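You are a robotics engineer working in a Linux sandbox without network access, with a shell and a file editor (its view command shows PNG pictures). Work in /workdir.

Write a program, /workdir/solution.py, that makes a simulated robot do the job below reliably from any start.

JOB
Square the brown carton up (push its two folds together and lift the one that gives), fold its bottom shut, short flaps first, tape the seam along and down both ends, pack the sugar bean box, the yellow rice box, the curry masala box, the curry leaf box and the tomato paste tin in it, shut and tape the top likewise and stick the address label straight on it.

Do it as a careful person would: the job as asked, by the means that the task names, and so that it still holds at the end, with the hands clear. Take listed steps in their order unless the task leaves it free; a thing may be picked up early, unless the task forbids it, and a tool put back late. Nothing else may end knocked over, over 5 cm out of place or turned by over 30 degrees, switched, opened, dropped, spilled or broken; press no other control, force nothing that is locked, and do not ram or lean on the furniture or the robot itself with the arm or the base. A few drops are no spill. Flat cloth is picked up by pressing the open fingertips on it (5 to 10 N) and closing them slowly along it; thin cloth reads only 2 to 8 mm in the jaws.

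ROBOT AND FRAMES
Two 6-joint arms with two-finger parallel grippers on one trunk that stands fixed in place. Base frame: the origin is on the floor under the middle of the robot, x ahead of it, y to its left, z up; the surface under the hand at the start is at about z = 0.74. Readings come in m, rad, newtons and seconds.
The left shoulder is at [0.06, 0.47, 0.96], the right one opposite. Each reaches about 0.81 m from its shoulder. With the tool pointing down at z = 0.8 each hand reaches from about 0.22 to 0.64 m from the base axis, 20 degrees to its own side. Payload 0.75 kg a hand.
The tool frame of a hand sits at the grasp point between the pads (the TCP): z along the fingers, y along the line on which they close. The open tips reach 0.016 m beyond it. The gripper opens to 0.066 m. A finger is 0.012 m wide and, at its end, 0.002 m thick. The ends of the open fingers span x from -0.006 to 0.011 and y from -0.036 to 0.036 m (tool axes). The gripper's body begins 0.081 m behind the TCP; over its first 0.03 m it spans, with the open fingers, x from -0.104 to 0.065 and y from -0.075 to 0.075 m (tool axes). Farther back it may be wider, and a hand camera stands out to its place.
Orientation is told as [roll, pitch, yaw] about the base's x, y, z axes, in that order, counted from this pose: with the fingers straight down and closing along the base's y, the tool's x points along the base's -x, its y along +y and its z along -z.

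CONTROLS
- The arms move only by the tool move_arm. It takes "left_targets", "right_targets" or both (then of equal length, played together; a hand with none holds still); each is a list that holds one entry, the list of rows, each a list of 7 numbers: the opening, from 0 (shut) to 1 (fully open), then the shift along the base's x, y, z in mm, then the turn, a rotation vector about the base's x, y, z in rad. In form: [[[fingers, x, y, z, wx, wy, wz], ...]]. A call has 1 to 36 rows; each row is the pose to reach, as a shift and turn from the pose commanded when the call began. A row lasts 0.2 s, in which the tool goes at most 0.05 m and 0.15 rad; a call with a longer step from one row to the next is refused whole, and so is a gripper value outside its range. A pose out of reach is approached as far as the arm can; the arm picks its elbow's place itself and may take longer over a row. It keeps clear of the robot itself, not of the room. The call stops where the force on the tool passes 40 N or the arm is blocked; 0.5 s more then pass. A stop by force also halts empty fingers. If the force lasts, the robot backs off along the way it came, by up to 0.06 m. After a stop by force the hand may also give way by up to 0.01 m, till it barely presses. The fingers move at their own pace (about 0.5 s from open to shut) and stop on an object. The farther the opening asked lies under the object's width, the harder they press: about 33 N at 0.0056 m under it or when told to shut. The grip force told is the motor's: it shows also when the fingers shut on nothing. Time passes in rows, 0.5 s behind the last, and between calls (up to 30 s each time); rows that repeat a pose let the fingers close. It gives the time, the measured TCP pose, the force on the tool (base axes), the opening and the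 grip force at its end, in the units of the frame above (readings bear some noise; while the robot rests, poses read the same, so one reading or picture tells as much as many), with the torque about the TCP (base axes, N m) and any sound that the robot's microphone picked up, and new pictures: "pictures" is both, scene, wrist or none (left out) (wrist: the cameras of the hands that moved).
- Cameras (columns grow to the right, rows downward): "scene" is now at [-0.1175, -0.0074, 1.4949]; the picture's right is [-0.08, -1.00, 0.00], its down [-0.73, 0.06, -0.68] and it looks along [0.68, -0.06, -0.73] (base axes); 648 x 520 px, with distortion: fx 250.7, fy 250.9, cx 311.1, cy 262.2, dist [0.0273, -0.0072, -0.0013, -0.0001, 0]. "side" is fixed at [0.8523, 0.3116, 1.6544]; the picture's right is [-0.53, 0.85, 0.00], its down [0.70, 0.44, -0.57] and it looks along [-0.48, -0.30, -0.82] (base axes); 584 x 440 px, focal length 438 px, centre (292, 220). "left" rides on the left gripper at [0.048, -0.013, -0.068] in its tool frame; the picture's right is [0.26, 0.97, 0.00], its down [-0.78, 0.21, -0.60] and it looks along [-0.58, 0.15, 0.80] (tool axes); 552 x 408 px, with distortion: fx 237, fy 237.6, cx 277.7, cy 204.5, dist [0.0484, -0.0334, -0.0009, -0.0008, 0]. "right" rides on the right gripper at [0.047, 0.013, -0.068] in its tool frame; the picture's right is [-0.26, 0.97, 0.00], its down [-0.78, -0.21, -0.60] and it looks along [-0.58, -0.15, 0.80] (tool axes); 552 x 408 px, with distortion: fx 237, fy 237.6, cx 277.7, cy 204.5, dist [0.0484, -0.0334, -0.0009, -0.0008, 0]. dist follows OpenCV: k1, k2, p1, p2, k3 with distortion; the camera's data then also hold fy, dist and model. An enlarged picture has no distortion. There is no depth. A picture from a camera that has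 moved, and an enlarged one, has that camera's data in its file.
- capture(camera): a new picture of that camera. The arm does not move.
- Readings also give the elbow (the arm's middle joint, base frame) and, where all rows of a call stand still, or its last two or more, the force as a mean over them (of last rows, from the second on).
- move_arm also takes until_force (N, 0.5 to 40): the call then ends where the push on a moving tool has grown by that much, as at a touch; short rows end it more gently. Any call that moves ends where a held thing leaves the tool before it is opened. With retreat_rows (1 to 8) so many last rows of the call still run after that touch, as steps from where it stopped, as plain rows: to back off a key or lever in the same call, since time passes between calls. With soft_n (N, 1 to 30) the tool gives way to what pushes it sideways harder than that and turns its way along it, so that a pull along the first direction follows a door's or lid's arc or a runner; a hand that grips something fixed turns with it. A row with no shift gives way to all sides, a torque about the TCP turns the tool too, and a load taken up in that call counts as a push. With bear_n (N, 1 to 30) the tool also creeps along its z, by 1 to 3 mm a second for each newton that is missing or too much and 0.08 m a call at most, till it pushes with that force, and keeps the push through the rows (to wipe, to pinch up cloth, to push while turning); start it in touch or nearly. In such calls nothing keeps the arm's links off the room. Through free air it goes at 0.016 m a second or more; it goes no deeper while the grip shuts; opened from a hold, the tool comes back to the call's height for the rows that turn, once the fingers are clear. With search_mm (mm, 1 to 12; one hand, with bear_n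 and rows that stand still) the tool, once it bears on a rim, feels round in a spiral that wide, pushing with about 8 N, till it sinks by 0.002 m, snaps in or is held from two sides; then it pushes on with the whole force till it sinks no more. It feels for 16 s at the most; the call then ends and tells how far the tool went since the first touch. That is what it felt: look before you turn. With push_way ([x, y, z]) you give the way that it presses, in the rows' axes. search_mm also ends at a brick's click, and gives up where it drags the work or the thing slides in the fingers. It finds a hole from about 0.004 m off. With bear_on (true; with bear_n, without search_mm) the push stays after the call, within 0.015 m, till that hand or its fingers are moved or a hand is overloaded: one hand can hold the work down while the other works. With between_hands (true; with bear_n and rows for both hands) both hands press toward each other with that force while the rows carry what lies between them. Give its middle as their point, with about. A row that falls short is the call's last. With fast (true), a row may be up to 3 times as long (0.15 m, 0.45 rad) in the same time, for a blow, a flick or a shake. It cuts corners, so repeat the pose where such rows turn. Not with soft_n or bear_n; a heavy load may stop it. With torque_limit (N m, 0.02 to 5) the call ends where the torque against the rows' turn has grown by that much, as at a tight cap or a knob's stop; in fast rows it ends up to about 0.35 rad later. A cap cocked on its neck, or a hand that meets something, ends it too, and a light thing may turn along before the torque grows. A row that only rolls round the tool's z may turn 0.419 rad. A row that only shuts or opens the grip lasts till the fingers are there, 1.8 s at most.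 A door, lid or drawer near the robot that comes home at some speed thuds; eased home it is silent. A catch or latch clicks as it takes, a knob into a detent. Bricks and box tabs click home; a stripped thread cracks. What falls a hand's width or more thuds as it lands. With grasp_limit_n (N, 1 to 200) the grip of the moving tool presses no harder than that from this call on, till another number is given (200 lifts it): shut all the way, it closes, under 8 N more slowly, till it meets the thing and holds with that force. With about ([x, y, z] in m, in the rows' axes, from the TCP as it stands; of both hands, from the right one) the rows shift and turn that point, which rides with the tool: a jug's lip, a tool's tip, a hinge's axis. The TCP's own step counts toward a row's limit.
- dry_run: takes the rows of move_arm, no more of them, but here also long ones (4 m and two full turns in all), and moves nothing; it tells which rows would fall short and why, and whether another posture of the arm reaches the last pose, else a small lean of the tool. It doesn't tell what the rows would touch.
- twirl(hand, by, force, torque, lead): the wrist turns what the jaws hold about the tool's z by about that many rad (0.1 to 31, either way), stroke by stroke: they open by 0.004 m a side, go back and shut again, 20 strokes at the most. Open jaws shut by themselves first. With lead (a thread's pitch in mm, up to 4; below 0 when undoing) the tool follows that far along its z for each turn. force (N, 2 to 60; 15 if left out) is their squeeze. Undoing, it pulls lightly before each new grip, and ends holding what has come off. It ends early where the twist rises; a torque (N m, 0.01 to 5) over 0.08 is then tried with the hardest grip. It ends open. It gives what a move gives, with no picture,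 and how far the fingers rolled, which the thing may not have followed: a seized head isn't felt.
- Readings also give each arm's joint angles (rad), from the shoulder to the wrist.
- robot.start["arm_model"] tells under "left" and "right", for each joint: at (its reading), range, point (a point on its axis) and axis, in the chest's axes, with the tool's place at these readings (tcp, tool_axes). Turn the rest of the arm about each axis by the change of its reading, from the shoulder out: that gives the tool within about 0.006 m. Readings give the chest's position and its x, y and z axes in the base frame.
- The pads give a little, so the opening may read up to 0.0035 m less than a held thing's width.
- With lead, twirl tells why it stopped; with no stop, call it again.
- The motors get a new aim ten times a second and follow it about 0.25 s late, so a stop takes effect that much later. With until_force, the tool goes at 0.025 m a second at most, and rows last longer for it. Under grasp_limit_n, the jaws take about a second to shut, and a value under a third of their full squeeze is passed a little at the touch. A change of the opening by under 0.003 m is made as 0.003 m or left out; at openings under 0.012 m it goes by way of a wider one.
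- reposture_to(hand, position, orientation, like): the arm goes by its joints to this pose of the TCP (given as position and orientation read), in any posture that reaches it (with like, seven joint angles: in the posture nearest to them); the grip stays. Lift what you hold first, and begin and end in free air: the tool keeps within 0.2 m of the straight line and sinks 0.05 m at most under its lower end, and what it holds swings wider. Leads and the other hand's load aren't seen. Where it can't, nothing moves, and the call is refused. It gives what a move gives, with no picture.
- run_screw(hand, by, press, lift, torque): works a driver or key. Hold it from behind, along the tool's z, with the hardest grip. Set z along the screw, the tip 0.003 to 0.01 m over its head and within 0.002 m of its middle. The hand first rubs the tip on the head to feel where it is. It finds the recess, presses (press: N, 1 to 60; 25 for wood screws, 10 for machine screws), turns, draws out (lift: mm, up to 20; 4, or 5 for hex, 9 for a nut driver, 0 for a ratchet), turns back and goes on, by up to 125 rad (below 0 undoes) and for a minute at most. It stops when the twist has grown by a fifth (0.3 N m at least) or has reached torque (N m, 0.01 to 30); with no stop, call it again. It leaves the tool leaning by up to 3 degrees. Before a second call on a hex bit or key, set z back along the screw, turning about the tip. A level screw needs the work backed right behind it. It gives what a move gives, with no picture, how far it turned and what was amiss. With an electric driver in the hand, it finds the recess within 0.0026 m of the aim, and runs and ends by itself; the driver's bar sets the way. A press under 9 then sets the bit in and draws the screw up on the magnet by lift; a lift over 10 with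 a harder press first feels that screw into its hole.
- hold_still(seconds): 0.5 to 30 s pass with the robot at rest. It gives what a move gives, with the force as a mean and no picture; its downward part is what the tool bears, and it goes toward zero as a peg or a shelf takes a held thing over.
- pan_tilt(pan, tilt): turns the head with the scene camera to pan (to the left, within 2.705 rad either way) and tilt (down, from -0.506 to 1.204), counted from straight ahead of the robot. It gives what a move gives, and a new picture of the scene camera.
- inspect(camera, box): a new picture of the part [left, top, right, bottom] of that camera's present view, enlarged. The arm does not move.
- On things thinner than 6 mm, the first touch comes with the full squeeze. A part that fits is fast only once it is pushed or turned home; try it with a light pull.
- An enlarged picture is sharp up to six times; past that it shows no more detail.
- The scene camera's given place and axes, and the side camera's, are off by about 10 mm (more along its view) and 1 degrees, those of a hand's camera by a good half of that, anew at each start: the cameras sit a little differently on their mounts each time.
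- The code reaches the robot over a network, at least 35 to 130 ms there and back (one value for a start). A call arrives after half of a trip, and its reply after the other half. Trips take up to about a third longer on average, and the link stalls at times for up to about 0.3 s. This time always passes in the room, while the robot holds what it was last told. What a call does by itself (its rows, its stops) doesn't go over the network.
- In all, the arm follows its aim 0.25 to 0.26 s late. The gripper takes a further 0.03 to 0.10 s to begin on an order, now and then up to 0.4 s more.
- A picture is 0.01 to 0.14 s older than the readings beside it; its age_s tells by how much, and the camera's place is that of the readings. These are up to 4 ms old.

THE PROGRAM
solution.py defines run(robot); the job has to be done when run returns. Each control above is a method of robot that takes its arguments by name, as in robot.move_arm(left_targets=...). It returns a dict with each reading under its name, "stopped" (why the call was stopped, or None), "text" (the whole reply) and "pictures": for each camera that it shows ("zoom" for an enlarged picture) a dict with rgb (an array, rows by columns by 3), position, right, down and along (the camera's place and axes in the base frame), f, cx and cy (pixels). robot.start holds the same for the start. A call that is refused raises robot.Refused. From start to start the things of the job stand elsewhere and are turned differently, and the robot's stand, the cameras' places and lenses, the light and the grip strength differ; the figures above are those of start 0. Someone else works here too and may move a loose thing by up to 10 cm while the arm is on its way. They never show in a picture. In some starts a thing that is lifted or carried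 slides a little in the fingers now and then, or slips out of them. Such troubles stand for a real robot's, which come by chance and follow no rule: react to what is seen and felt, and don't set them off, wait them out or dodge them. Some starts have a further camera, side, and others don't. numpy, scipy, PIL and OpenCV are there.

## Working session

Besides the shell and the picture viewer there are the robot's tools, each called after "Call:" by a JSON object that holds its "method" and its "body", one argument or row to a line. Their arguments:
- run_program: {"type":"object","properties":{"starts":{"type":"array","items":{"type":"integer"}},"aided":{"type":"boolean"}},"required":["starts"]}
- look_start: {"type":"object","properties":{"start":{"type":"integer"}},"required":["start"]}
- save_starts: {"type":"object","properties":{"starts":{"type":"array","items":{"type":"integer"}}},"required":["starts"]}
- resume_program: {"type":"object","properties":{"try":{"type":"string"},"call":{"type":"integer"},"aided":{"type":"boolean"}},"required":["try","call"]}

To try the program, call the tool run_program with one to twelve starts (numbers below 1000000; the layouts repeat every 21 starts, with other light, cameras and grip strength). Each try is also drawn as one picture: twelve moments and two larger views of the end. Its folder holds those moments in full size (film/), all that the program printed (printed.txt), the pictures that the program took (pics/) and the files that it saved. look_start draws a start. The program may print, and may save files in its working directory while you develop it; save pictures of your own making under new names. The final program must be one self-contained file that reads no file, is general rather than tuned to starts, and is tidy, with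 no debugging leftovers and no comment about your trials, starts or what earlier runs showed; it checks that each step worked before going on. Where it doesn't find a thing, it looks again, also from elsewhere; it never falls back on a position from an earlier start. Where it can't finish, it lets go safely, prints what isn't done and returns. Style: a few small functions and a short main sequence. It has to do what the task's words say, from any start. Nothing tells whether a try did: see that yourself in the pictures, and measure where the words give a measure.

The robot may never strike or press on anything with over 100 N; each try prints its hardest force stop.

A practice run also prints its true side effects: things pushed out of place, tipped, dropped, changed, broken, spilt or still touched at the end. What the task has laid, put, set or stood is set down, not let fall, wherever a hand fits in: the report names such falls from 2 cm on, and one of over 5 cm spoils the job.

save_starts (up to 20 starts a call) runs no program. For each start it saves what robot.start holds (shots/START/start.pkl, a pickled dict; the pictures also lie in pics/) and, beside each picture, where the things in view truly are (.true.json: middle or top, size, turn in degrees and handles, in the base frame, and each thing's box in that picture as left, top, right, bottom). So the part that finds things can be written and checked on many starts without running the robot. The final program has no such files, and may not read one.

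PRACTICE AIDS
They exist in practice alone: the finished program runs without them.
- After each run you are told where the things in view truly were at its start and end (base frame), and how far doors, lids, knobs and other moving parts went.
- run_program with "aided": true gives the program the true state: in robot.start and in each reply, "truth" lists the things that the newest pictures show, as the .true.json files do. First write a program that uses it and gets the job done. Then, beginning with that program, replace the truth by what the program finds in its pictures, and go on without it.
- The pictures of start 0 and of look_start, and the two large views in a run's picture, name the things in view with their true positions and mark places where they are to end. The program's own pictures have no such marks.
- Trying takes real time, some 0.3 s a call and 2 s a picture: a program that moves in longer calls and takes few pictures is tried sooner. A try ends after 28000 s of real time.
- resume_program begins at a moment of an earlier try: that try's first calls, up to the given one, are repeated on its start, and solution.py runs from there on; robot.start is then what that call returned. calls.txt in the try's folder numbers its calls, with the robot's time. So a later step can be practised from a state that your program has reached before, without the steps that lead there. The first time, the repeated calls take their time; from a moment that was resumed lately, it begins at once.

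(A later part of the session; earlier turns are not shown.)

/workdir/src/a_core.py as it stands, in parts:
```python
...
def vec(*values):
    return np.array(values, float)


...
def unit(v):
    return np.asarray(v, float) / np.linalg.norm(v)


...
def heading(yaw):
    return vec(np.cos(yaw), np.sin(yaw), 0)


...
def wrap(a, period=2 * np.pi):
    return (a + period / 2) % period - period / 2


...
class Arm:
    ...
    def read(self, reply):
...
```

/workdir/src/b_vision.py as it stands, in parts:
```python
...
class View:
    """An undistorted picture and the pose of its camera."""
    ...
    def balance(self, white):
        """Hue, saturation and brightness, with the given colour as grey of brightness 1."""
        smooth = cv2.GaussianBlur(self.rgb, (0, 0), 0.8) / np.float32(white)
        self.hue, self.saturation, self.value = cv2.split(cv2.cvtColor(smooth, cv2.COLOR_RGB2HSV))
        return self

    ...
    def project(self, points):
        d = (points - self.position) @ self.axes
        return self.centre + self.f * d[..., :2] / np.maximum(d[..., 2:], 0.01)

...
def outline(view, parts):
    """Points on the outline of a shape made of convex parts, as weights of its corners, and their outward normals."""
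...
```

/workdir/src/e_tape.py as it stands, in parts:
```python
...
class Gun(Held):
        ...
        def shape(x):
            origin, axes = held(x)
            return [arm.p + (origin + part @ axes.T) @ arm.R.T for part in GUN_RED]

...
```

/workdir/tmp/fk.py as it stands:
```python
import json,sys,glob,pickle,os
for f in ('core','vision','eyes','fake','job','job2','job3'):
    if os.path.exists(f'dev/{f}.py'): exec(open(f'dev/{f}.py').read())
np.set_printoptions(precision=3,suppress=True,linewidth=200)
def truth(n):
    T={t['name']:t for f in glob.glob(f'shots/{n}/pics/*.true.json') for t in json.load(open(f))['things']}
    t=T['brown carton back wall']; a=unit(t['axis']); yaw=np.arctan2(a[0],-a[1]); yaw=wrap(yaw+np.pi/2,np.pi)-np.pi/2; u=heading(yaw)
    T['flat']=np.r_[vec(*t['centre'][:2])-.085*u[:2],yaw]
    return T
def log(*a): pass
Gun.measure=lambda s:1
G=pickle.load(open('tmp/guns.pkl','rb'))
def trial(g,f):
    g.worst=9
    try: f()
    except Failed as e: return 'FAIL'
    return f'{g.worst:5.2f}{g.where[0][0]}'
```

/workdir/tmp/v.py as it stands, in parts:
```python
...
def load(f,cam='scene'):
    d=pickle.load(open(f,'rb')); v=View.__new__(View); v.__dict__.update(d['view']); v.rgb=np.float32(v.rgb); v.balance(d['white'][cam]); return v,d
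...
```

```bash
cd /workdir && ls runs | tail -7; cut -c1-175 runs/070_start1/log.txt | grep -v -E "^  [0-9]+ \(" | head -190
```

```text
069_start6
070_start1
070_start2
070_start3
070_start4
070_start5
070_start6
calibration 0.78 24 [ 0.4257  0.0382 -1.5786]
checkpoint 68 finding the things 62 cpu 5
[80] down l p[0.408 0.265 0.756] dp[ 0 -2  3] dR[-0.2 -0.1  0.2] f[-6  1  6] w0.0 q[0.4 0.5 2.  0.5 0.6 1.6]
[80] down r p[ 0.405 -0.192  0.757] dp[ 1 -1  4] dR[ 0.1 -0.1  0. ] f[-2 -5 12] w0.0 q[0.6 0.6 1.9 0.4 0.6 1.8]
0.0 0.0007 [-0.0009, -0.0007] [-4.8  2.2  1.9] [-3.7 -2.7  2. ]
-0.001 -0.0011 [0.0008, 0.0011] [-5.6  2.3  1. ] [-3.6 -3.4  0.6]
-0.0006 -0.0005 [0.0003, -0.0001] [ 1.6 -1.8  3.2] [-4.4 -4.2  1.5]
0.0008 -0.0001 [-0.001, -0.0002] [ 4.  -0.9  0.9] [-5.1 -3.7  1.5]
0.0032 0.0045 [-0.0007, -0.0012] [-4.1  5.7 -1.2] [-5.8 -7.8  1.5]
0.006 0.0097 [-0.0, -0.0019] [-4.2  8.8  0.9] [ -4.1 -12.5   2.3]
0.0096 0.0149 [0.0, -0.0019] [-3.4 13.   2.7] [ -5.3 -17.2   1.6]
0.0138 0.0178 [-0.0009, -0.001] [-4.5 15.9  3.8] [ -5.6 -19.4   3.2]
[91] 22: 0.0057 l p[0.41  0.265 0.756] dp[ 4 11 -2] dR[ 1.  -0.   0.7] f[ 5  9 -4] w0.0 q[0.4 0.5 2.  0.5 0.6 1.6]
[91] 22: 0.0057 r p[ 0.423 -0.159  0.815] dp[ 10 -15  -2] dR[-0.9  0.1 -0.8] f[  1 -14  -2] w0.0 q[0.6 0.5 1.7 0.3 0.8 2. ]
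[92]  kw=160 lbf=0 ltf=0 lw=20 rbf=-0 rtf=-0 rw=20 ([0.427, 0.135, 0.742], -88.0, 0)
[93] 87 l p[0.407 0.219 0.772] dp[ 1  6 -2] dR[0.7 0.3 0.3] f[0 4 1] w0.0 q[0.4 0.5 2.  1.  0.6 1.1]
[93] 87 r p[ 0.418 -0.056  0.927] dp[ 4  0 10] dR[ 0.8 -0.8 -0.4] f[-4 -8  6] w0.0 q[0.8 0.6 1.2 0.2 1.1 2.3]
[94]  kbf=0 kw=87 lbf=0 ltf=0 lw=93 rbf=-0 rtf=-0 rw=93 ([0.425, 0.086, 0.753], -87.0, 5)
[97] 135 r p[0.415 0.066 0.876] dp[0 0 7] dR[ 0.5 -0.4  0. ] f[-4 -8  4] w0.0 q[0.9 1.1 0.3 0.2 1.5 2.5]
[98]  fbf=0 ftf=0 kbf=0 ktf=0 kw=45 rbf=-0 rtf=-0 rw=135 ([0.425, 0.087, 0.742], -87.0, 0)
see tube [0.4262 0.086 ] [-86.8  96.3] 0.89 
[103]  kbf=0 ktf=0 kw=87 lbf=-0 ltf=0 lw=93 rbf=-0 ([0.425, 0.088, 0.742], -87.0, 0)
checkpoint 103 squaring the carton up 128 cpu 6
see tube [0.4264 0.0857] [-86.8  96.6] 0.89 
[104]  kbf=0 ktf=0 kw=87 lbf=-0 ltf=0 lw=93 rbf=-0 ([0.425, 0.088, 0.742], -87.0, 0)
pitch 20 0.24 0.36
[116] pinch l p[0.306 0.199 0.863] dp[ 0 -2  5] dR[-0.4 -0.2  0.3] f[2 0 0] w0.0022 q[ 1.4  0.4  2.3 -1.6  1.2  2.7]
[116] pinch r p[ 0.32  -0.041  0.858] dp[1 1 0] dR[ 0.1 -0.1 -0. ] f[-2 -5  3] w0.0026 q[ 1.4  0.7  1.8 -1.5  1.2  2.4]
[117] stood l p[0.371 0.094 1.001] dp[-4 -2 11] dR[-0.8 -0.6 -0.4] f[ 8 -7  2] w0.0022 q[0.8 0.7 0.8 0.3 1.9 0.8]
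[117] stood r p[ 0.377 -0.148  0.991] dp[ 2 -1  1] dR[-0.  -0.4 -0. ] f[1 1 2] w0.0026 q[0.7 0.5 1.1 0.2 1.8 0.7]
checkpoint 124 standing it up 167 cpu 7
see upturned [ 0.3539 -0.0457] [161.5  -0.1   1.8] 0.82 
[125]  fbf=0 ftf=0 kbf=0 kw=92 lbf=0 rbf=1 rw=88 ([0.326, -0.127, 0.876], -18.0, 90)
[133] held fbf=-1 kw=93 lbf=138 ltf=0 lw=87 rbf=150 rtf=-0 rw=87 ([0.326, -0.122, 0.876], -19.0, 90)
[133]  l p[ 0.264 -0.014  0.912] dp[ 8 -1 15] dR[-1.5 -1.3  0.4] f[  8 -11   4] w0.0 q[ 1.2  0.6  1.2 -0.1  1.2 -2.2]
[133]  r p[ 0.441 -0.071  0.898] dp[-5  6  1] dR[0.5 0.3 0.6] f[-8 -5  2] w0.0 q[ 0.9  0.7  1.1 -0.2  1.3  1.3]
see upturned [ 0.3547 -0.0436] [161.1  93.5  -1. ] 0.88 
[138]  fbf=-1 ftf=-0 kbf=-2 kw=92 lbf=91 rbf=94 rw=88 ([0.326, -0.123, 0.876], -19.0, 90)
checkpoint 138 folding the short bottom flaps 197 cpu 7
see upturned [ 0.3544 -0.0435] [161.1  93.1  -1. ] 0.88 
[139]  fbf=-1 ftf=-0 kbf=-2 kw=92 lbf=91 rbf=94 rw=88 ([0.326, -0.123, 0.876], -19.0, 90)
[145] held fbf=83 ftf=1 kbf=81 kw=92 lbf=90 lw=88 rbf=92 rw=88 ([0.325, -0.125, 0.876], -19.0, 90)
[145]  l p[ 0.368 -0.004  0.951] dp[-1 -4  9] dR[-1.5 -0.2  0. ] f[ 3 -6  8] w0.0 q[0.8 0.5 1.3 0.7 1.1 1.7]
[145]  r p[ 0.342 -0.085  0.949] dp[2 2 8] dR[ 1.3 -0.6 -0.3] f[3 4 8] w0.0 q[0.8 0.1 2.  0.6 0.5 2.3]
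see upturned [ 0.3549 -0.0423] [161.1  89.4  48.4] 0.95 
[150]  fbf=50 ftf=1 kbf=49 kw=92 lbf=89 rbf=92 rw=88 ([0.326, -0.122, 0.876], -19.0, 90)
[154] hold l p[ 0.276 -0.018  0.943] dp[ 1 -3 15] dR[-1.5 -1.   0. ] f[-2 -4 20] w0.0653 q[ 1.2  0.5  1.3 -0.3  1.2 -2.1]
gun at hand [ 0.3833 -0.313   0.1601] [ 0.3831 -0.3125  0.1557] 1.0
[160] gun [[0.47, -0.281, 0.769], 10.0, 0]
[162] pinch r p[ 0.425 -0.305  0.762] dp[ 2  1 -1] dR[ 0.1 -0.4 -0.2] f[-3 -2  4] w0.0218 q[ 0.6  0.5  2.4 -2.6  0.6 -0.2]
gun [ 3.1  0.6 -0.3] [-0.1 -1.1 -0.1] 0.37
gun [ 0.6 -0.1 -1. ] [ 0.1  0.5 -0. ] 0.59
[195]  text: ['heard: snap']
[206] gun [[0.471, -0.281, 0.769], 8.0, 0]
[206] down r p[ 0.423 -0.307  0.761] dp[ 1 -1  2] dR[-0.  -0.1  0.2] f[ 4  2 -4] w0.0221 q[ 0.6  0.5  2.4 -2.7  0.7 -0.1]
see upturned [ 0.355 -0.044] [160.9  87.   88.5] 0.95 
[210]  fbf=90 ftf=1 kbf=90 kw=92 lbf=90 rbf=92 rw=88 ([0.325, -0.125, 0.876], -19.0, 90)
checkpoint 211 shutting and taping the bottom 340 cpu 9
see upturned [ 0.3551 -0.044 ] [160.9  88.5  88.4] 0.95 
[212]  fbf=90 ftf=1 kbf=90 kw=92 lbf=90 rbf=92 rw=88 ([0.325, -0.125, 0.876], -19.0, 90)
squeeze 0.0 [0.001, -0.0005] [-4.7  3.8  2.9] [-0.1 -2.   3.9]
squeeze 0.0 [0.0001, -0.0001] [-4.4  3.5  2.4] [-1.8 -2.9  4. ]
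squeeze 0.006 [0.0074, 0.003] [-3.2 15.1  4.3] [ -6.4 -15.4   5.8]
squeeze 0.0103 [0.0153, 0.0046] [-1.8 25.1  4.6] [ -8.9 -26.5   7.4]
squeeze 0.0103 [0.016, 0.0036] [ 2.7 15.4 -4. ] [ -5.2 -16.   -6. ]
[223]  fbf=90 ftf=-0 kbf=90 ktf=0 kw=92 lbf=90 lw=88 rbf=92 ([0.354, -0.118, 0.93], -17.0, 88)
squeeze 0.0095 [0.0144, 0.0031] [-3.2 15.4  0.5] [ -6.3 -14.4   1.4]
[225]  fbf=90 ftf=-0 kbf=90 ktf=0 kw=92 lbf=90 lw=88 rbf=91 ([0.379, -0.118, 0.928], -13.0, 90)
squeeze 0.0098 [0.0133, 0.0046] [-6.9 15.9  7.6] [ -7.1 -15.8   6.9]
[227]  fbf=90 ftf=-0 kbf=90 ktf=0 kw=92 lbf=90 lw=88 rbf=91 ([0.403, -0.118, 0.869], 83.0, 90)
squeeze 0.0098 [-0.0007, 0.0003] [ 6.7 -2.  -2.9] [ 0.1  0.  -4.2]
checkpoint 230 tipping the carton on end 373 cpu 9
see on_end [ 0.411  -0.0395] [168.6] 0.89 
[231]  fbf=90 ftf=-0 ktf=0 kw=92 lbf=90 ltf=0 lw=88 ([0.397, -0.117, 0.863], 79.0, 88)
[243] pinch l p[0.316 0.071 0.887] dp[ 0  3 -5] dR[ 0.8 -0.2 -0. ] f[-1 -3  4] w0.0026 q[ 1.4  0.6  2.  -1.8  1.2  2.6]
[243] pinch r p[ 0.283 -0.101  0.89 ] dp[ 1  1 -1] dR[ 0.2 -0.4  0.4] f[-1  4  2] w0.0026 q[ 1.5  0.6  1.9 -1.4  1.5  2.5]
[245]  fbf=90 ftf=-26 kbf=90 ktf=-26 kw=92 ltf=0 lw=88 rtf=0 ([0.365, -0.115, 0.793], 159.0, 90)
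[245]  l p[0.453 0.064 0.9  ] dp[-3 -1 -2] dR[ 0.1  0.3 -0.1] f[-4  2  5] w0.0026 q[0.6 0.9 0.7 0.5 1.6 0.2]
[245]  r p[ 0.377 -0.152  0.904] dp[0 1 2] dR[ 0.4  0.  -0.4] f[-1  1  8] w0.0026 q[0.6 0.3 1.9 0.6 0.8 0.5]
[247]  fbf=90 ftf=-62 kbf=90 ktf=-62 kw=92 ltf=0 lw=88 ([0.366, -0.114, 0.792], 159.0, 90)
[247]  l p[0.465 0.092 0.872] dp[ 0  0 -1] dR[0.2 0.4 0. ] f[0 0 3] w0.0026 q[ 0.4  1.   1.   1.1  1.5 -0.3]
[247]  r p[ 0.368 -0.18   0.874] dp[ 0 -1  1] dR[-0.   0.3 -0.2] f[1 0 4] w0.0026 q[ 0.4  0.4  2.3  1.8  1.  -0.9]
[250]  fbf=90 ftf=-34 kbf=90 ktf=-35 kw=92 ltf=0 lw=88 rtf=0 ([0.366, -0.113, 0.793], 159.0, 90)
[250]  l p[0.46  0.073 0.896] dp[ 1  1 -2] dR[-0.1  0.2  0.1] f[-11   8  -1] w0.0026 q[0.6 0.9 0.8 0.6 1.5 0.1]
[250]  r p[ 0.375 -0.159  0.899] dp[1 0 1] dR[ 0.2  0.6 -0.5] f[-5 -3  0] w0.0026 q[0.5 0.2 2.  0.8 0.8 0.3]
checkpoint 253 setting it upright 415 cpu 9
see opened [ 0.3901 -0.0319] [158.8 -33.6 -33.5] 0.93 
[254]  ftf=-34 ktf=-35 ltf=0 rtf=0 ([0.366, -0.113, 0.792], 159.0, 90)
sugar bean box [0.3428 0.3183 0.0846] left 0.01
  seen [0.3421 0.3191 0.0882] 0.95
[259] sugar bean box [[0.34, 0.321, 0.761], 5.0, 0]
[262] down l p[0.341 0.319 0.776] dp[1 0 0] dR[0.3 0.  0.2] f[ 2 -2  3] w0.0659 q[ 0.4  0.4  2.1  0.1  0.8 -2.7]
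   in hand [-2. -2. -0.] 5.0 1 0.055
drop 0.0086
   in hand [ 3. -0. -2.] 69.0 17 0.055
[271] set l p[ 0.336 -0.019  0.791] dp[-2  0  3] dR[ 0.3  0.4 -0.2] f[ 2 -3 11] w0.0554 q[ 1.   1.1  0.7  0.3  1.5 -1. ]
   in hand [2. 0. 3.] 69.0 14 0.0554
see opened [ 0.3903 -0.0318] [158.8 -33.7 -33.3] 0.93 
[276]  ftf=-34 ktf=-35 ltf=0 rtf=0 ([0.366, -0.113, 0.792], 159.0, 90)
yellow rice box [0.4303 0.4529 1.0602] left 0.01
  seen None 0.2
[281] yellow rice box [[0.425, 0.513, 0.761], -119.0, 0]
[282] TROUBLE the yellow rice box was not where it had been seen put_in:1658 pick:1596
[282]  l p[0.433 0.458 0.979] dp[1 2 4] dR[ 0.1 -0.7 -0. ] f[-1  0 -4] w0.0653 q[-0.   0.1  1.7  0.1  1.4 -2.2]
[282]  r p[ 0.331 -0.42   1.05 ] dp[1 0 0] dR[-0. -0.  0.] f[0 0 0] w0.0333 q[ 0.2 -0.3  1.9 -0.   1.5  0.2]
[283]  ftf=-34 ktf=-35 ltf=0 ([0.366, -0.113, 0.792], 159.0, 90)
see opened [ 0.3903 -0.0318] [158.8 -33.7 -33.3] 0.93 
[288]  ftf=-34 ktf=-35 ltf=0 rtf=0 ([0.366, -0.113, 0.792], 159.0, 90)
yellow rice box [0.4268 0.5422 1.0664] left 0.01
  seen [0.426  0.5427 1.0801] 0.97
[293] yellow rice box [[0.423, 0.546, 0.761], -118.0, 0]
[297] down l p[0.424 0.54  0.774] dp[-1 -1 -2] dR[0.1 0.5 0. ] f[2 2 2] w0.0653 q[-0.3  0.5  1.9  0.2  0.9 -2.4]
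   in hand [ 1. -5.  0.] -118.0 1 0.055
drop 0.0096
   in hand [ 3.  1. -1.] -111.0 0 0.055
[306] set l p[ 0.391 -0.035  0.785] dp[ 1 -1  6] dR[-0.7 -0.4 -0.1] f[-2  8  9] w0.055 q[ 0.9  1.1  0.8  0.2  1.2 -1. ]
   in hand [ 2.  0. -2.] -111.0 1 0.055
see opened [ 0.3892 -0.0312] [158.8 -33.7 -33.2] 0.93 
[311]  ftf=-34 ktf=-35 ltf=0 rtf=0 ([0.365, -0.112, 0.792], 159.0, 90)
curry masala box [0.5224 0.302  1.3208] left 0.01
  seen [0.5222 0.3023 1.3325] 0.87
[316] curry masala box [[0.52, 0.306, 0.755], -104.0, 0]
[318] down l p[0.523 0.303 0.771] dp[1 1 0] dR[0.1 0.1 0.3] f[ 2 -1  3] w0.065 q[ 0.5  0.8  1.4 -0.3  1.1  2. ]
   in hand [-3.  1.  1.] -104.0 1 0.049
drop 0.01
   in hand [ 3. -1. -3.] 69.0 20 0.049
[325] set l p[ 0.334 -0.016  0.826] dp[-1  0  1] dR[ 0.  -0.1  0.2] f[ 2 -4  2] w0.049 q[ 0.9  1.   0.8  0.4  1.5 -1. ]
   in hand [ 2. -1. -2.] 69.0 20 0.049
see opened [ 0.3893 -0.0313] [158.9 -33.7 -33.3] 0.93 
[330]  ftf=-34 ktf=-35 ltf=0 rtf=0 ([0.365, -0.112, 0.792], 159.0, 90)
curry leaf box [0.6008 0.1919 1.8443] left 0.01
  seen [0.6003 0.1929 1.8408] 1.0
[335] curry leaf box [[0.601, 0.196, 0.754], -74.0, 0]
[339] down l p[0.601 0.19  0.772] dp[ 1 -1  2] dR[-0.2 -0.6  0.4] f[-9  5  2] w0.0659 q[ 0.4  1.1  0.7  0.1  1.2 -0.9]
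   in hand [ 3.  3. -1.] -74.0 0 0.0448
drop 0.01
   in hand [-6.  2. -0.] 69.0 5 0.0448
[348] set l p[0.394 0.    0.818] dp[ 0  0 -3] dR[ 0.  -0.4 -0.1] f[-3  7  0] w0.0445 q[ 1.   1.   0.7 -0.2  1.5  2.2]
   in hand [-4.  1. -0.] 69.0 5 0.0445
see opened [ 0.3893 -0.0313] [158.9 -33.7 -33.3] 0.93 
[353]  ftf=-34 ktf=-35 ltf=0 rtf=0 ([0.365, -0.112, 0.792], 159.0, 90)
tomato paste tin [ 0.3176 -0.2341  0.    ] right 0.01
  seen [ 0.3189 -0.235   0.    ] 0.73
[358] tomato paste tin [[0.321, -0.235, 0.759], -90.0, 0]
[362] down r p[ 0.322 -0.232  0.776] dp[1 3 2] dR[ 0.2 -0.2  0.1] f[-2 -3  2] w0.0659 q[ 0.8  0.4  2.2 -0.3  0.5  1. ]
[364]  STOP stopped in row 6 (right hand): the held thing left the tool; the commanded pose is now the measured one
[364] TROUBLE stopped in row 6 (right hand): the held thing left the tool; the commanded pose is now the measured one put_in:1658 pick:1609
[364]  l p[0.331 0.42  1.048] dp[ 1  0 -2] dR[0.6 0.6 0. ] f[0 0 0] w0.0547 q[ 0.2 -0.3  1.9 -0.   1.5  0.2]
[364]  r p[ 0.298 -0.25   0.863] dp[0 0 0] dR[0. 0. 0.] f[-2 -2  0] w0.0355 q[ 0.8  0.   2.2 -0.2  0.7  0.9]
[365]  fbf=90 ftf=-34 lbf=90 ltf=0 rbf=90 rtf=0 rw=88 ([0.365, -0.112, 0.792], 159.0, 90)
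see opened [ 0.3893 -0.0312] [158.9 -33.8 -33.2] 0.93 
[372]  ftf=-34 ktf=-35 ltf=0 rtf=0 ([0.365, -0.112, 0.792], 159.0, 90)
tomato paste tin [ 0.3058 -0.2443  0.    ] right 0.01
  seen [ 0.3065 -0.2468  0.    ] 0.73
[377] tomato paste tin [[0.309, -0.245, 0.759], -87.0, 0]
[379] down r p[ 0.304 -0.248  0.774] dp[-1 -1  0] dR[-0.2  0.1  0.1] f[2 1 4] w0.0659 q[ 0.7  0.4  2.1  0.1  0.8 -2.6]
   in hand [ 3.  0. -1.] -86.0 12 0.0534
drop 0.01
   in hand [ 2.  2. -0.] -18.0 7 0.0534
[389] set r p[ 0.368 -0.077  0.823] dp[-1 -1 -1] dR[-0.3  0.1 -0.2] f[1 1 2] w0.0534 q[ 0.9  0.9  1.  -0.1  1.6  2.9]
   in hand [ 2.  2. -1.] -18.0 7 0.0534
('sugar bean b', array([ 0.076, -0.006,  0.021]), 75.0, 0) ('yellow rice ', array([-0.   ,  0.005,  0.018]), -111.0, 0) ('curry masala', array([ 0.07 , -0.002,  0.057]), 71.0,
checkpoint 394 packing the goods 663 cpu 17
see opened [ 0.3893 -0.0312] [158.9 -33.7 -33.2] 0.93 
[395]  ftf=-34 ktf=-35 ltf=0 rtf=0 ([0.365, -0.112, 0.792], 159.0, 90)
[403] held ktf=-35 kw=92 lbf=90 ltf=90 lw=88 rbf=90 rtf=91 rw=88 ([0.365, -0.112, 0.792], 159.0, 90)
[403]  l p[0.335 0.024 0.857] dp[4 0 1] dR[ 0.2 -1.3  0.2] f[ 2 -2  6] w0.0 q[ 1.   0.5  1.5  0.   0.8 -0.9]
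[403]  r p[ 0.456 -0.038  0.86 ] dp[-2  4  5] dR[ 0.5 -0.2  0.5] f[-7 -6  3] w0.0 q[ 0.9  0.9  0.8 -0.2  1.3  1.3]
[406] far ktf=-35 kw=92 lbf=90 ltf=147 lw=88 rbf=90 rtf=105 rw=88 ([0.365, -0.112, 0.792], 159.0, 90)
[406]  l p[0.336 0.022 0.842] dp[ 6 -3 10] dR[-0.7 -1.7  0.2] f[-1  3 18] w0.0 q[ 1.   0.6  1.5  0.   0.8 -0.9]
[406]  r p[ 0.479 -0.044  0.815] dp[-6  8  2] dR[0.3 0.2 0.8] f[-10  -8   2] w0.0 q[ 0.9  1.   0.8 -0.2  1.3  1.3]
[412] held ftf=81 kbf=90 ktf=-35 kw=92 ltf=90 rbf=90 rtf=105 rw=88 ([0.365, -0.113, 0.792], 159.0, 90)
[412]  r p[ 0.393 -0.077  0.867] dp[ 2  4 10] dR[ 0.8 -0.7 -0.3] f[2 3 7] w0.0 q[0.8 0.4 1.9 0.9 0.3 1.9]
[414] right fbf=90 ftf=90 ktf=-35 kw=92 ltf=90 rbf=90 rtf=105 rw=88 ([0.365, -0.113, 0.792], 159.0, 90)
[414]  l p[0.337 0.022 0.841] dp[ 6 -3 10] dR[-0.8 -1.8 -0. ] f[ 0  4 17] w0.0 q[ 1.   0.6  1.5  0.   0.8 -0.9]
[414]  r p[ 0.394 -0.077  0.859] dp[ 3  4 15] dR[ 1.2 -0.9 -0. ] f[-3 -4 14] w0.0 q[0.8 0.4 1.9 1.  0.3 1.8]
[420] held fbf=90 ftf=90 kbf=90 ktf=79 kw=92 ltf=90 lw=88 rtf=90 ([0.365, -0.113, 0.792], 159.0, 90)
[420]  l p[0.422 0.    0.868] dp[-3 -6 13] dR[-1.5 -0.5  0.3] f[ 3 -5  8] w0.0 q[0.7 0.8 1.1 0.8 1.1 1.6]
[426] hold l p[ 0.312 -0.005  0.858] dp[ 1 -4 14] dR[-1.  -0.9 -0. ] f[-3 -1 22] w0.0659 q[ 1.2  0.6  1.4 -0.3  0.9 -2.2]
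[427] shut fbf=90 ftf=90 ktf=90 ltf=90 lw=88 rbf=90 rtf=90 rw=88 ([0.365, -0.112, 0.792], 159.0, 90)
checkpoint 429 shutting the top 735 cpu 18
gun at hand [ 0.383  -0.3106  0.1272] [ 0.3828 -0.3101  0.1218] 1.0
[435] gun [[0.471, -0.281, 0.769], 8.0, 0]
[437] pinch r p[ 0.424 -0.305  0.762] dp[ 1  1 -1] dR[ 0.1 -0.3  0.3] f[-2 -1  4] w0.0218 q[ 0.6  0.5  2.4 -2.5  0.6 -0.2]
gun [3.1 0.7 1.2] [-0.1 -1.5 -0. ] 0.39
gun [ 1.6 -0.2 -1.5] [0.2 0.8 0.1] 0.78
[473]  text: ['heard: snap']
[483] gun [[0.481, -0.278, 0.769], 9.0, 0]
[483] down r p[ 0.421 -0.307  0.761] dp[1 0 2] dR[-0.1 -0.5  0.4] f[ 3  2 -4] w0.0218 q[ 0.6  0.5  2.4 -2.7  0.7 -0.1]
see closing [ 0.3899 -0.0323] [158.8  87.1  87.7] 0.94 
```

View /workdir/runs/070_start1/film.png

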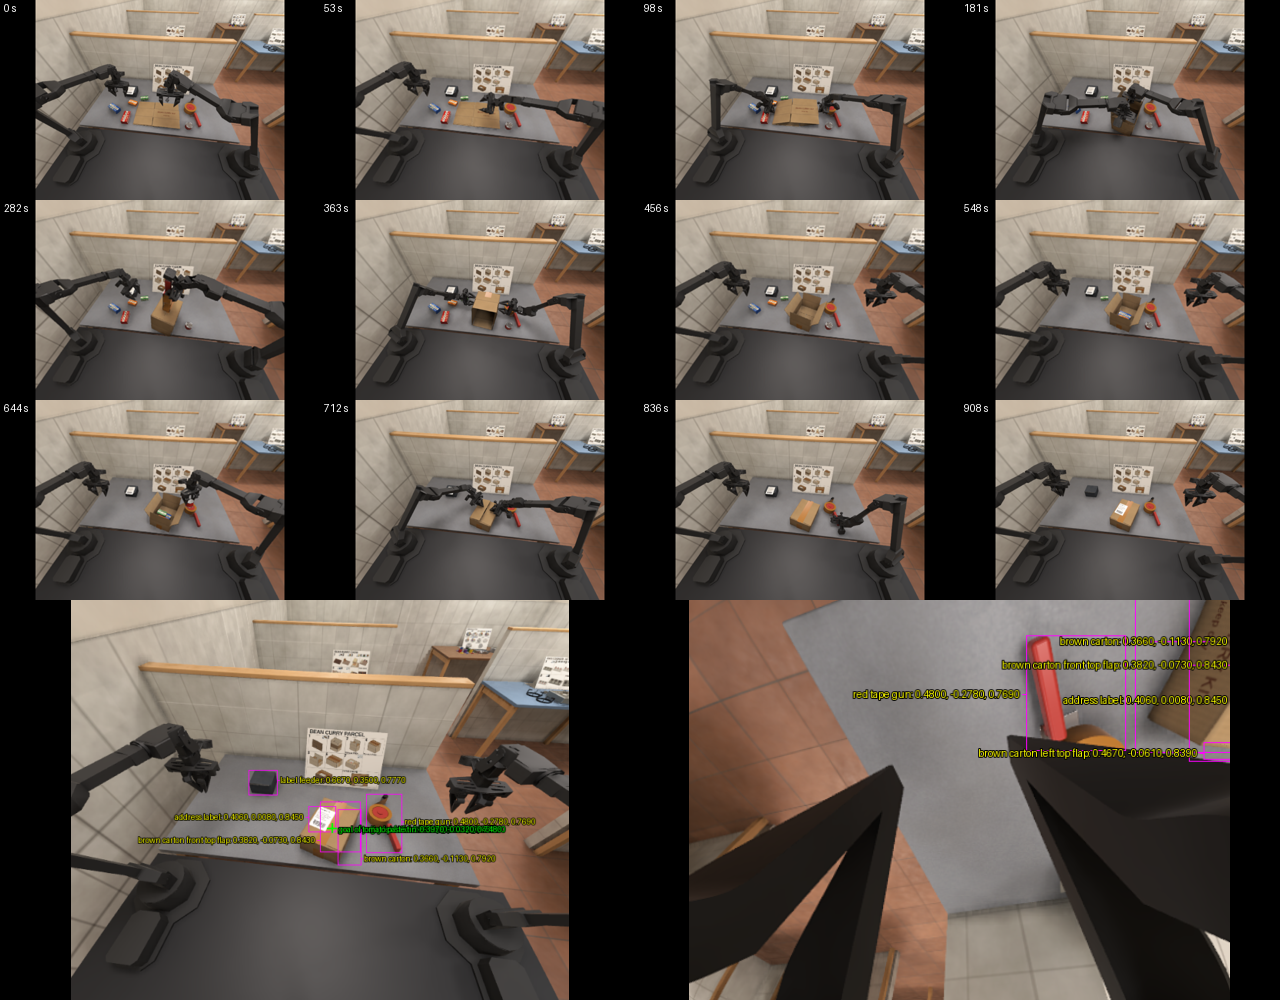

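```bash
cd /workdir && tail -14 runs/070_start1/log.txt | cut -c1-170; for s in 2 6; do echo == $s; awk '/shutting the top/{f=1} f' runs/070_start$s/log.txt | cut -c1-140 | head -36; grep -E "TROUBLE|text" runs/070_start$s/log.txt | cut -c1-170; done
```

```text
label [-0.6  1.2] [-0.2 -0.3 11.8  3.3] 0.96
[505] label [[0.417, 0.003, 0.909], -112.0, 43]
[507] laid l p[0.353 0.02  0.864] dp[ 0  1 -2] dR[ 0.2  0.1 -0.1] f[ 2 -1  3] w0.0 q[ 1.2  0.5  1.9 -1.7  0.7  0.7]
[508] label [[0.408, 0.006, 0.854], -111.0, 1]
[510] pat r p[ 0.424 -0.009  0.862] dp[1 2 7] dR[ 0.6 -0.4  0.1] f[ 1  0 16] w0.0403 q[0.9 0.8 1.1 0.1 1.  2.8]
[511] label [[0.408, 0.007, 0.854], -111.0, 0]
[517] pat r p[0.38  0.007 0.862] dp[1 1 7] dR[ 0.3 -0.3 -0. ] f[ 0 -2 15] w0.0406 q[1.  0.7 1.2 0.1 1.  2.9]
[518] label [[0.406, 0.008, 0.845], -111.0, 0]
see closing [ 0.39   -0.0317] [159.   86.1  87.7] 0.87 
[521]  ftf=90 ltf=90 ([0.366, -0.113, 0.792], 159.0, 90)
label at (array([-0.0008,  0.0405]), np.float64(-0.5)) 1.0
[522] label [[0.406, 0.008, 0.845], -111.0, 0]
checkpoint 523 sticking the label on 908 cpu 20
DONE
== 2
checkpoint 411 shutting the top 718 cpu 17
gun at hand [ 0.3207 -0.477  -0.1483] [ 0.3207 -0.4767 -0.1522] 0.98
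[417] gun [[0.408, -0.475, 0.769], -9.0, 0]
[421] pinch r p[ 0.36  -0.483  0.761] dp[ 0  0 -2] dR[-0.1  0.3 -0.1] f[-3 -1  6] w0.0218 q[ 0.1  0.4  2.8 -3.   0.8  0. ]
gun [3.4 0.5 0.4] [-0.1 -1.6 -0. ] 0.42
gun [ 1.2 -0.1 -1. ] [ 0.2  1.2 -0.1] 0.84
  428 (-0.016, -0.048, 3) [-0.  4.  3.] [-8.  9. -3.] 
  429 (0.012, -0.048, 3) [-20.  -2.   5.] [-12.   9.  -2.] r
  430 (0.012, -0.012, 3) [-19.  -2.   8.] [-5.  1. -7.] r
  431 (0.012, -0.001, 5) [-12.  -0.   8.] [-9.  7. -1.] 
  432 (0.014, 0.002, 8) [-1.  3.  7.] [-5.  9.  0.] 
  433 (0.03, -0.006, 10) [-3.  5. 15.] [-5.  8.  2.] r
  434 (0.08, -0.006, 10) [-4.  7. 15.] [-4.  8.  3.] r
  438 (0.16, -0.006, 15) [-2.  8. 15.] [-2.  5. -0.] rr
  439 (0.23, -0.006, 25) [-8.  7. 13.] [-2. -5.  2.] rr
  442 (0.255, -0.004, 25) [-0.  2. -1.] [-2. -7. -6.] 
  443 (0.27, -0.004, 30) [ 1.  1. -1.] [-3. -6. -5.] 
  444 (0.272, -0.008, 45) [ 2.  2. -1.] [-3. -7. -5.] 
  445 (0.262, -0.02, 50) [ 2.  0. -2.] [ 0.  1. -2.] 
  446 (0.246, -0.02, 50) [ 5.  1. -0.] [ 6.  8. -5.] 
  447 (0.231, -0.022, 50) [14.  2. -3.] [ 9.  8. -4.] r
  448 (0.231, -0.045, 50) [12.  1. -5.] [ 5.  0. -2.] r
[449]  text: ['heard: snap, rip']
  449 (0.231, -0.068, 50) [12.  2. -5.] [ 5.  1. -1.] r
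[450]  text: ['heard: snap']
  450 (0.231, -0.068, 44) [14.  5.  5.] [ 9.  7. -5.] 
  451 (0.234, -0.068, 38) [16.  6.  7.] [ 8.  7. -4.] 
  452 (0.238, -0.068, 32) [17.  8.  9.] [ 9.  6. -2.] 
  453 (0.29, -0.055, 35) [ 2.  1. -1.] [-3. -6. -5.] 
  454 (0.31, 0.03, 50) [ 2. -1. -1.] [-6. -7. -5.] 
[463] gun [[0.407, -0.478, 0.769], -10.0, 0]
[463] down r p[ 0.356 -0.485  0.759] dp[-1  0  0] dR[ 0.1 -0.2 -0.1] f[  1  -1 -10] w0.0218 q[ 0.   0.6  2.8 -3.   1.1  0. ]
[466] TROUBLE the tape tore tape_shut:1385 finish_tape:1363
[466]  l p[0.332 0.42  1.05 ] dp[2 0 0] dR[-0.1  0.2  0.1] f[ 2 -1  1] w0.066 q[ 0.2 -0.3  1.9  0.   1.5  0.2]
[466]  r p[ 0.331 -0.42   1.044] dp[ 1  0 -6] dR[-0.3  0.8  0.4] f[ 1  0 -2] w0.0528 q[ 0.2 -0.3  1.9 -0.   1.5  0.2]
[467]  ftf=89 ltf=90 ([0.355, -0.112, 0.792], 158.0, 90)
[159]  text: ["right hand : row 4 (row 4: the arm would meet the robot's body; short by 0.01 m and 0.0 rad)"]
[161]  text: ["right hand : row 1 (row 1: the arm would meet the robot's body; short by 0.01 m and 0.0 rad)"]
[199]  text: ['heard: snap']
[263] TROUBLE the sugar bean box was not where it had been seen put_in:1658 pick:1596
[449]  text: ['heard: snap, rip']
[450]  text: ['heard: snap']
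[466] TROUBLE the tape tore tape_shut:1385 finish_tape:1363
[524]  text: ['heard: snap, rip']
[525]  text: ['heard: snap']
[541] TROUBLE the tape tore tape_shut:1385 finish_tape:1363
[597]  text: ['heard: snap, rip']
[602]  text: ['heard: snap']
[615] TROUBLE the tape tore tape_shut:1385 finish_tape:1363
== 6
checkpoint 397 shutting the top 670 cpu 16
gun at hand [ 0.4336 -0.5083  0.5944] [ 0.4336 -0.5082  0.5935] 0.89
[403] gun [[0.497, -0.446, 0.769], 34.0, 0]
[405] pinch r p[ 0.468 -0.486  0.763] dp[1 0 0] dR[ 0.1 -0.1 -0. ] f[-5  2  4] w0.0218 q[-0.3  0.5  2.3 -1.3 -0.6 -2.6]
gun [0.6 0.7 2.8] [-0.1 -3.4 -0. ] 0.44
gun [ 0.5  0.  -0.1] [-0.   0.7 -0.2] 0.74
  413 (-0.016, -0.048, 3) [-1.  3. -0.] [-8.  9. -4.] 
  414 (0.012, -0.048, 3) [-20.  -3.   2.] [-10.   9.  -3.] r
  415 (0.012, -0.012, 3) [-19.  -3.  -0.] [-6.  1. -8.] r
  416 (0.012, -0.001, 5) [-12.  -0.   5.] [-8.  6. -1.] 
  417 (0.014, 0.002, 8) [-0.  3.  6.] [-6.  9. -0.] 
  418 (0.03, -0.006, 10) [-3.  6. 13.] [-5.  8.  2.] r
  419 (0.08, -0.006, 10) [-5.  5. 14.] [-4.  7.  2.] r
  423 (0.16, -0.006, 15) [-4.  8. 14.] [-2.  8.  3.] rr
  424 (0.23, -0.006, 25) [-9.  7. 14.] [-2. -6.  2.] rr
  427 (0.255, -0.004, 25) [-0.  3.  2.] [-2. -5. -5.] 
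  428 (0.27, -0.004, 30) [ 1.  1. -1.] [-3. -7. -5.] 
  429 (0.272, -0.008, 45) [ 1.  1. -0.] [-3. -6. -5.] 
  430 (0.262, -0.02, 50) [ 1. -0. -2.] [ 1.  0. -1.] 
  431 (0.246, -0.02, 50) [ 7.  1. -2.] [ 6.  7. -5.] 
  432 (0.231, -0.022, 50) [15.  2. -4.] [10.  7. -5.] r
[433]  text: ['heard: rip, snap, rip']
  433 (0.231, -0.045, 50) [14.  3. -5.] [ 6. -0. -1.] rr
  434 (0.231, -0.068, 50) [14.  3. -3.] [ 6. -1.  0.] r
  435 (0.231, -0.068, 44) [18.  7.  3.] [11.  6. -3.] 
  436 (0.234, -0.068, 38) [21.  7.  5.] [11.  5. -3.] 
  437 (0.238, -0.068, 32) [22.  9.  8.] [10.  7. -1.] 
  438 (0.29, -0.055, 35) [ 1.  1. -1.] [-4. -6. -5.] 
[439]  text: ['heard: snap']
  439 (0.31, 0.03, 50) [ 1.  0. -2.] [-5. -7. -5.] 
[449] gun [[0.498, -0.445, 0.769], 34.0, 0]
[449] down r p[ 0.466 -0.489  0.766] dp[2 0 3] dR[ 0.1 -0.5 -0.5] f[ 4 -1 -6] w0.0218 q[-0.4  0.6  2.3 -1.2 -0.8 -2.8]
[452] TROUBLE the tape tore tape_shut:1385 finish_tape:1363
[452]  l p[0.331 0.42  1.049] dp[ 1  0 -1] dR[ 0.2  0.2 -0.1] f[ 3  0 -1] w0.0659 q[ 0.2 -0.3  1.9 -0.   1.5  0.2]
[452]  r p[ 0.332 -0.421  1.044] dp[ 2 -1 -6] dR[-0.4  0.7  0.1] f[ 1 -1 -2] w0.0525 q[ 0.2 -0.3  1.9 -0.   1.5  0.2]
[453]  ftf=90 ltf=90 ([0.36, -0.115, 0.792], 159.0, 90)
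[196]  text: ['heard: snap']
[433]  text: ['heard: rip, snap, rip']
[439]  text: ['heard: snap']
[452] TROUBLE the tape tore tape_shut:1385 finish_tape:1363
[507]  text: ['heard: rip, snap, rip']
[513]  text: ['heard: snap']
[525] TROUBLE the tape tore tape_shut:1385 finish_tape:1363
[581]  text: ['heard: rip, snap, rip']
[582]  text: ['heard: snap']
[598] TROUBLE the tape tore tape_shut:1385 finish_tape:1363
```

```bash
cd /workdir && python3 - <<'E'
import cv2,glob,numpy as np
fs=sorted(glob.glob('runs/070_start*/tape*.png')); print(fs)
ims=[cv2.putText(cv2.resize(cv2.imread(f),None,fx=.55,fy=.55,interpolation=cv2.INTER_AREA),f[14:],(3,14),0,.45,(0,255,255),1) for f in fs]
while len(ims)%4: ims.append(ims[0]*0)
cv2.imwrite('tmp/m.png',np.vstack([np.hstack(ims[i:i+4]) for i in range(0,len(ims),4)]))
E
for s in 1 5 2 6; do echo == $s; grep -E "^  [0-9]+ \((0.2[3-9]|0.31)|snap" runs/070_start$s/log.txt | grep -v -E "0.23,|0.255|0.27,|0.272" | head -24 | cut -c1-100; done | head -64; ls runs/070_start{2,6}/pics | grep -c side
```

```text
['runs/070_start1/tape211.png', 'runs/070_start1/tape488.png', 'runs/070_start1/tape523.png', 'runs/070_start2/tape214.png', 'runs/070_start5/tape213.png', 'runs/070_start5/tape531.png', 'runs/070_start5/tape566.png', 'runs/070_start6/tape211.png']
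== 1
  186 (0.262, -0.02, 50) [ 2. -0. -2.] [-0.  2. -2.] 
  187 (0.246, -0.02, 50) [ 7.  1. -7.] [ 8.  8. -4.] r
  188 (0.231, -0.022, 50) [15.  2. -9.] [ 9.  8. -4.] 
  189 (0.231, -0.045, 50) [13.  2. -7.] [ 5.  1. -1.] r
  190 (0.231, -0.068, 50) [12.  3. -4.] [6. 0. 1.] 
  191 (0.231, -0.068, 44) [18.  4. -3.] [10.  6. -3.] 
  192 (0.234, -0.068, 38) [22.  6. -0.] [12.  7.  0.] 
  193 (0.238, -0.068, 32) [25.  6.  2.] [11.  5. -0.] 
  194 (0.29, -0.055, 35) [ 4.  0. -1.] [-5. -5. -6.] 
[195]  text: ['heard: snap']
  195 (0.31, 0.03, 50) [ 2.  0. -2.] [-5. -5. -6.] 
  463 (0.262, -0.02, 50) [ 1. -1.  0.] [-0.  1. -2.] 
  464 (0.246, -0.02, 50) [ 6. -1. -0.] [ 6.  8. -5.] 
  465 (0.231, -0.022, 50) [15.  1. -2.] [ 9.  8. -5.] 
  466 (0.231, -0.045, 50) [14.  1. -2.] [ 4. -0. -1.] 
  467 (0.231, -0.068, 50) [13.  1. -2.] [ 4. -0. -1.] 
  468 (0.231, -0.068, 44) [15.  6.  3.] [ 8.  6. -4.] 
  469 (0.234, -0.068, 38) [17.  5.  5.] [ 9.  5. -4.] 
  470 (0.238, -0.068, 32) [19.  6.  6.] [ 8.  6. -2.] 
  471 (0.29, -0.055, 35) [2. 2. 2.] [-4. -7. -3.] 
  472 (0.31, 0.03, 50) [ 3. -0.  0.] [-5. -7. -4.] 
[473]  text: ['heard: snap']
== 5
  189 (0.262, -0.02, 50) [ 1. -1. -0.] [-0.  1. -2.] 
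  190 (0.246, -0.02, 50) [ 9.  1. -4.] [ 7.  7. -4.] 
  191 (0.231, -0.022, 50) [18.  2. -6.] [11.  7. -3.] r
  192 (0.231, -0.045, 50) [18.  2. -5.] [ 5. -0.  0.] r
  193 (0.231, -0.068, 50) [17.  3. -2.] [7. 2. 1.] 
  194 (0.231, -0.068, 44) [21.  5.  1.] [12.  7. -2.] 
  195 (0.234, -0.068, 38) [23.  5.  3.] [11.  6. -1.] 
  196 (0.238, -0.068, 32) [24.  7.  6.] [12.  6.  1.] 
  197 (0.29, -0.055, 35) [2. 1. 2.] [-3. -7. -6.] 
[198]  text: ['heard: snap']
  198 (0.31, 0.03, 50) [ 1. -1.  3.] [-6. -8. -7.] 
  433 (0.262, -0.02, 50) [ 1. -0. -0.] [-0.  1. -3.] 
  434 (0.246, -0.02, 50) [ 6.  1. -2.] [ 7.  8. -6.] 
  435 (0.231, -0.022, 50) [16.  2. -4.] [ 8.  7. -4.] r
  436 (0.231, -0.045, 50) [15.  2. -5.] [ 5.  1. -1.] r
[437]  text: ['heard: snap, rip']
  437 (0.231, -0.068, 50) [14.  2. -5.] [ 6.  0. -0.] r
[438]  text: ['heard: snap']
  438 (0.231, -0.068, 44) [16.  4.  0.] [ 8.  8. -5.] 
  439 (0.234, -0.068, 38) [17.  5.  3.] [10.  7. -3.] 
  440 (0.238, -0.068, 32) [19.  8.  6.] [ 9.  6. -1.] 
  441 (0.29, -0.055, 35) [3. 0. 1.] [-3. -6. -4.] 
  442 (0.31, 0.03, 50) [ 2.  0. -0.] [-6. -7. -6.] 
  507 (0.262, -0.02, 50) [ 2. -1. -4.] [-0.  0. -2.] 
== 2
  190 (0.262, -0.02, 50) [-2. -9. -5.] [-1.  1. -1.] 
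  191 (0.246, -0.02, 50) [ 8. -7. -4.] [ 9.  7. -3.] r
  192 (0.231, -0.022, 50) [13. -7. -8.] [10.  7. -3.] 
  193 (0.231, -0.045, 50) [12. -7. -9.] [ 6.  1. -0.] r
  194 (0.231, -0.068, 50) [12. -3. -1.] [ 9. -0.  2.] 
  195 (0.231, -0.068, 44) [18. -3.  0.] [12.  5. -2.] 
  196 (0.234, -0.068, 38) [21. -2.  3.] [12.  7.  0.] 
  197 (0.238, -0.068, 32) [23. -1.  5.] [12.  6.  1.] 
  198 (0.29, -0.055, 35) [-0. -9. -4.] [-4. -6. -6.] 
[199]  text: ['heard: snap']
  199 (0.31, 0.03, 50) [-2. -7. -3.] [-7. -6. -7.] 
  445 (0.262, -0.02, 50) [ 2.  0. -2.] [ 0.  1. -2.] 
  446 (0.246, -0.02, 50) [ 5.  1. -0.] [ 6.  8. -5.] 
  447 (0.231, -0.022, 50) [14.  2. -3.] [ 9.  8. -4.] r
  448 (0.231, -0.045, 50) [12.  1. -5.] [ 5.  0. -2.] r
4
```

View /workdir/tmp/m.png

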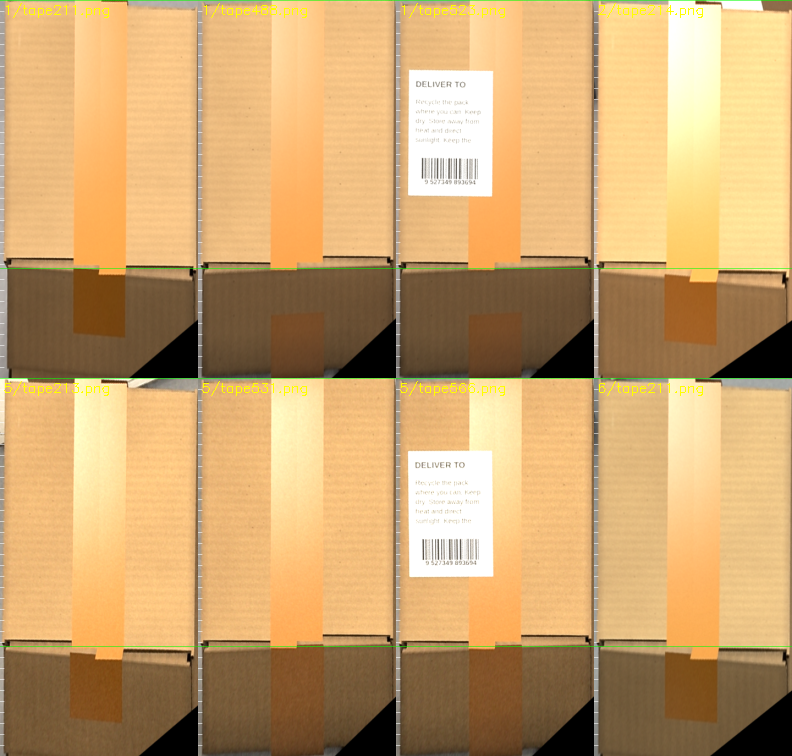

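```bash
cd /workdir && cat tmp/v.py; ls runs/070_start1/pics | sed -n '1,200p' | tr '\n' ' ' | cut -c1-1500; cat > tmp/s.py <<'E'
# offline prelude for the src build
import json,sys,glob,pickle,os
src=''.join(open(f).read() for f in sorted(glob.glob('/workdir/src/[a-y]_*.py')))
exec('\n'.join(l for l in src.split('\n') if not l.endswith('#D')))
np.set_printoptions(precision=3,suppress=True,linewidth=200)
def loadv(f,cam=None):
    d=pickle.load(open(f,'rb')); v=View.__new__(View); v.__dict__.update(d['view']); v.rgb=np.float32(v.rgb)
    cam=cam or 'scene'; d['v']=v.balance(d['white'][cam]); return d
def picview(f):
    c=json.load(open(f[:-4]+'.json')); c=c.get('camera',c) if isinstance(c.get('camera'),dict) else c
    return View(dict(c,rgb=cv2.imread(f)[...,::-1]))
def bgr(v,g=1.2): return np.clip(v.rgb*g,0,255).astype(np.uint8)[...,::-1].copy()
def dots(im,v,parts,col=(255,0,255)):
    for p in v.project(outline(v,parts)[0]@np.concatenate(parts)): cv2.circle(im,tuple(int(a) for a in p),1,col,-1)
    return im
def tile(ims,cols,W=420,names=None):
    H=int(W*.8); out=[]
    for i,im in enumerate(ims):
        k=min(W/im.shape[1],H/im.shape[0]); im=cv2.resize(im,None,fx=k,fy=k,interpolation=cv2.INTER_AREA); c=np.zeros((H,W,3),np.uint8); c[:im.shape[0],:im.shape[1]]=im[:H,:W]
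        if names: cv2.putText(c,str(names[i]),(3,14),0,.45,(0,255,255),1)
        out.append(c)
    while len(out)%cols: out.append(out[0]*0)
    cv2.imwrite('/workdir/tmp/m.png',np.vstack([np.hstack(out[i:i+cols]) for i in range(0,len(out),cols)]))
def truth(n):
    T={t['name']:t for f in glob.glob(f'/workdir/shots/{n}/pics/*.true.json') for t in json.load(open(f))['things']}
    t=T['brown carton back wall']; a=unit(t['axis']); yaw=np.arctan2(a[0],-a[1]); yaw=wrap(yaw+np.pi/2,np.pi)-np.pi/2; u=heading(yaw)
    T['flat']=np.r_[vec(*t['centre'][:2])-.085*u[:2],yaw]
    return T
E
cat runs/070_start1/pics/160_zoom.json | head -30
```

```text
exec(open('tmp/fk.py').read()); exec(open('dev/job4.py').read())
def load(f,cam='scene'):
    d=pickle.load(open(f,'rb')); v=View.__new__(View); v.__dict__.update(d['view']); v.rgb=np.float32(v.rgb); v.balance(d['white'][cam]); return v,d
def tile(ims,cols,W=320):
    ims=[cv2.resize(i,(W,int(W*.8)),interpolation=cv2.INTER_AREA) for i in ims]
    while len(ims)%cols: ims.append(ims[0]*0)
    cv2.imwrite('tmp/m.png',np.vstack([np.hstack(ims[i:i+cols]) for i in range(0,len(ims),cols)]))
def tint(v,mask,txt=''):
    im=np.clip(v.rgb*1.2,0,255).astype(np.uint8)[...,::-1].copy(); im[mask>0]=im[mask>0]*.5+(0,110,0)
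    return cv2.putText(im,txt,(5,28),0,.9,(0,255,255),2)
000_left.json 000_left.png 000_right.json 000_right.png 000_scene.json 000_scene.png 000_side.json 000_side.png 003_zoom.json 003_zoom.png 004_zoom.json 004_zoom.png 007_left.json 007_left.png 009_left.json 009_left.png 011_left.json 011_left.png 013_left.json 013_left.png 016_left.json 016_left.png 018_left.json 018_left.png 021_left.json 021_left.png 023_left.json 023_left.png 025_left.json 025_left.png 027_left.json 027_left.png 030_left.json 030_left.png 032_left.json 032_left.png 036_right.json 036_right.png 038_right.json 038_right.png 041_right.json 041_right.png 043_right.json 043_right.png 046_right.json 046_right.png 048_right.json 048_right.png 050_right.json 050_right.png 053_right.json 053_right.png 055_right.json 055_right.png 057_right.json 057_right.png 059_right.json 059_right.png 062_right.json 062_right.png 064_zoom.json 064_zoom.png 065_zoom.json 065_zoom.png 066_zoom.json 066_zoom.png 068_zoom.json 068_zoom.png 069_zoom.json 069_zoom.png 070_zoom.json 070_zoom.png 071_zoom.json 071_zoom.png 072_zoom.json 072_zoom.png 073_zoom.json 073_zoom.png 074_zoom.json 074_zoom.png 075_zoom.json 075_zoom.png 076_zoom.json 076_zoom.png 077_zoom.json 077_zoom.png 078_zoom.json 078_zoom.png 079_zoom.json 079_zoom.png 080_zoom.json 080_zoom.png 089_zoom.json 089_zoom.png 090_zoom.json 090_zoom.png 107_scene.json 107_scene.png 109_scene.json 109_scene.png 114_scene.json 114_scene.png 121_zoom.json 121_zoom.png 122_zoom.json 122_zoom.png 147_zoom.json 147_zoom.png 157_scencat: runs/070_start1/pics/160_zoom.json: No such file or directory
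```

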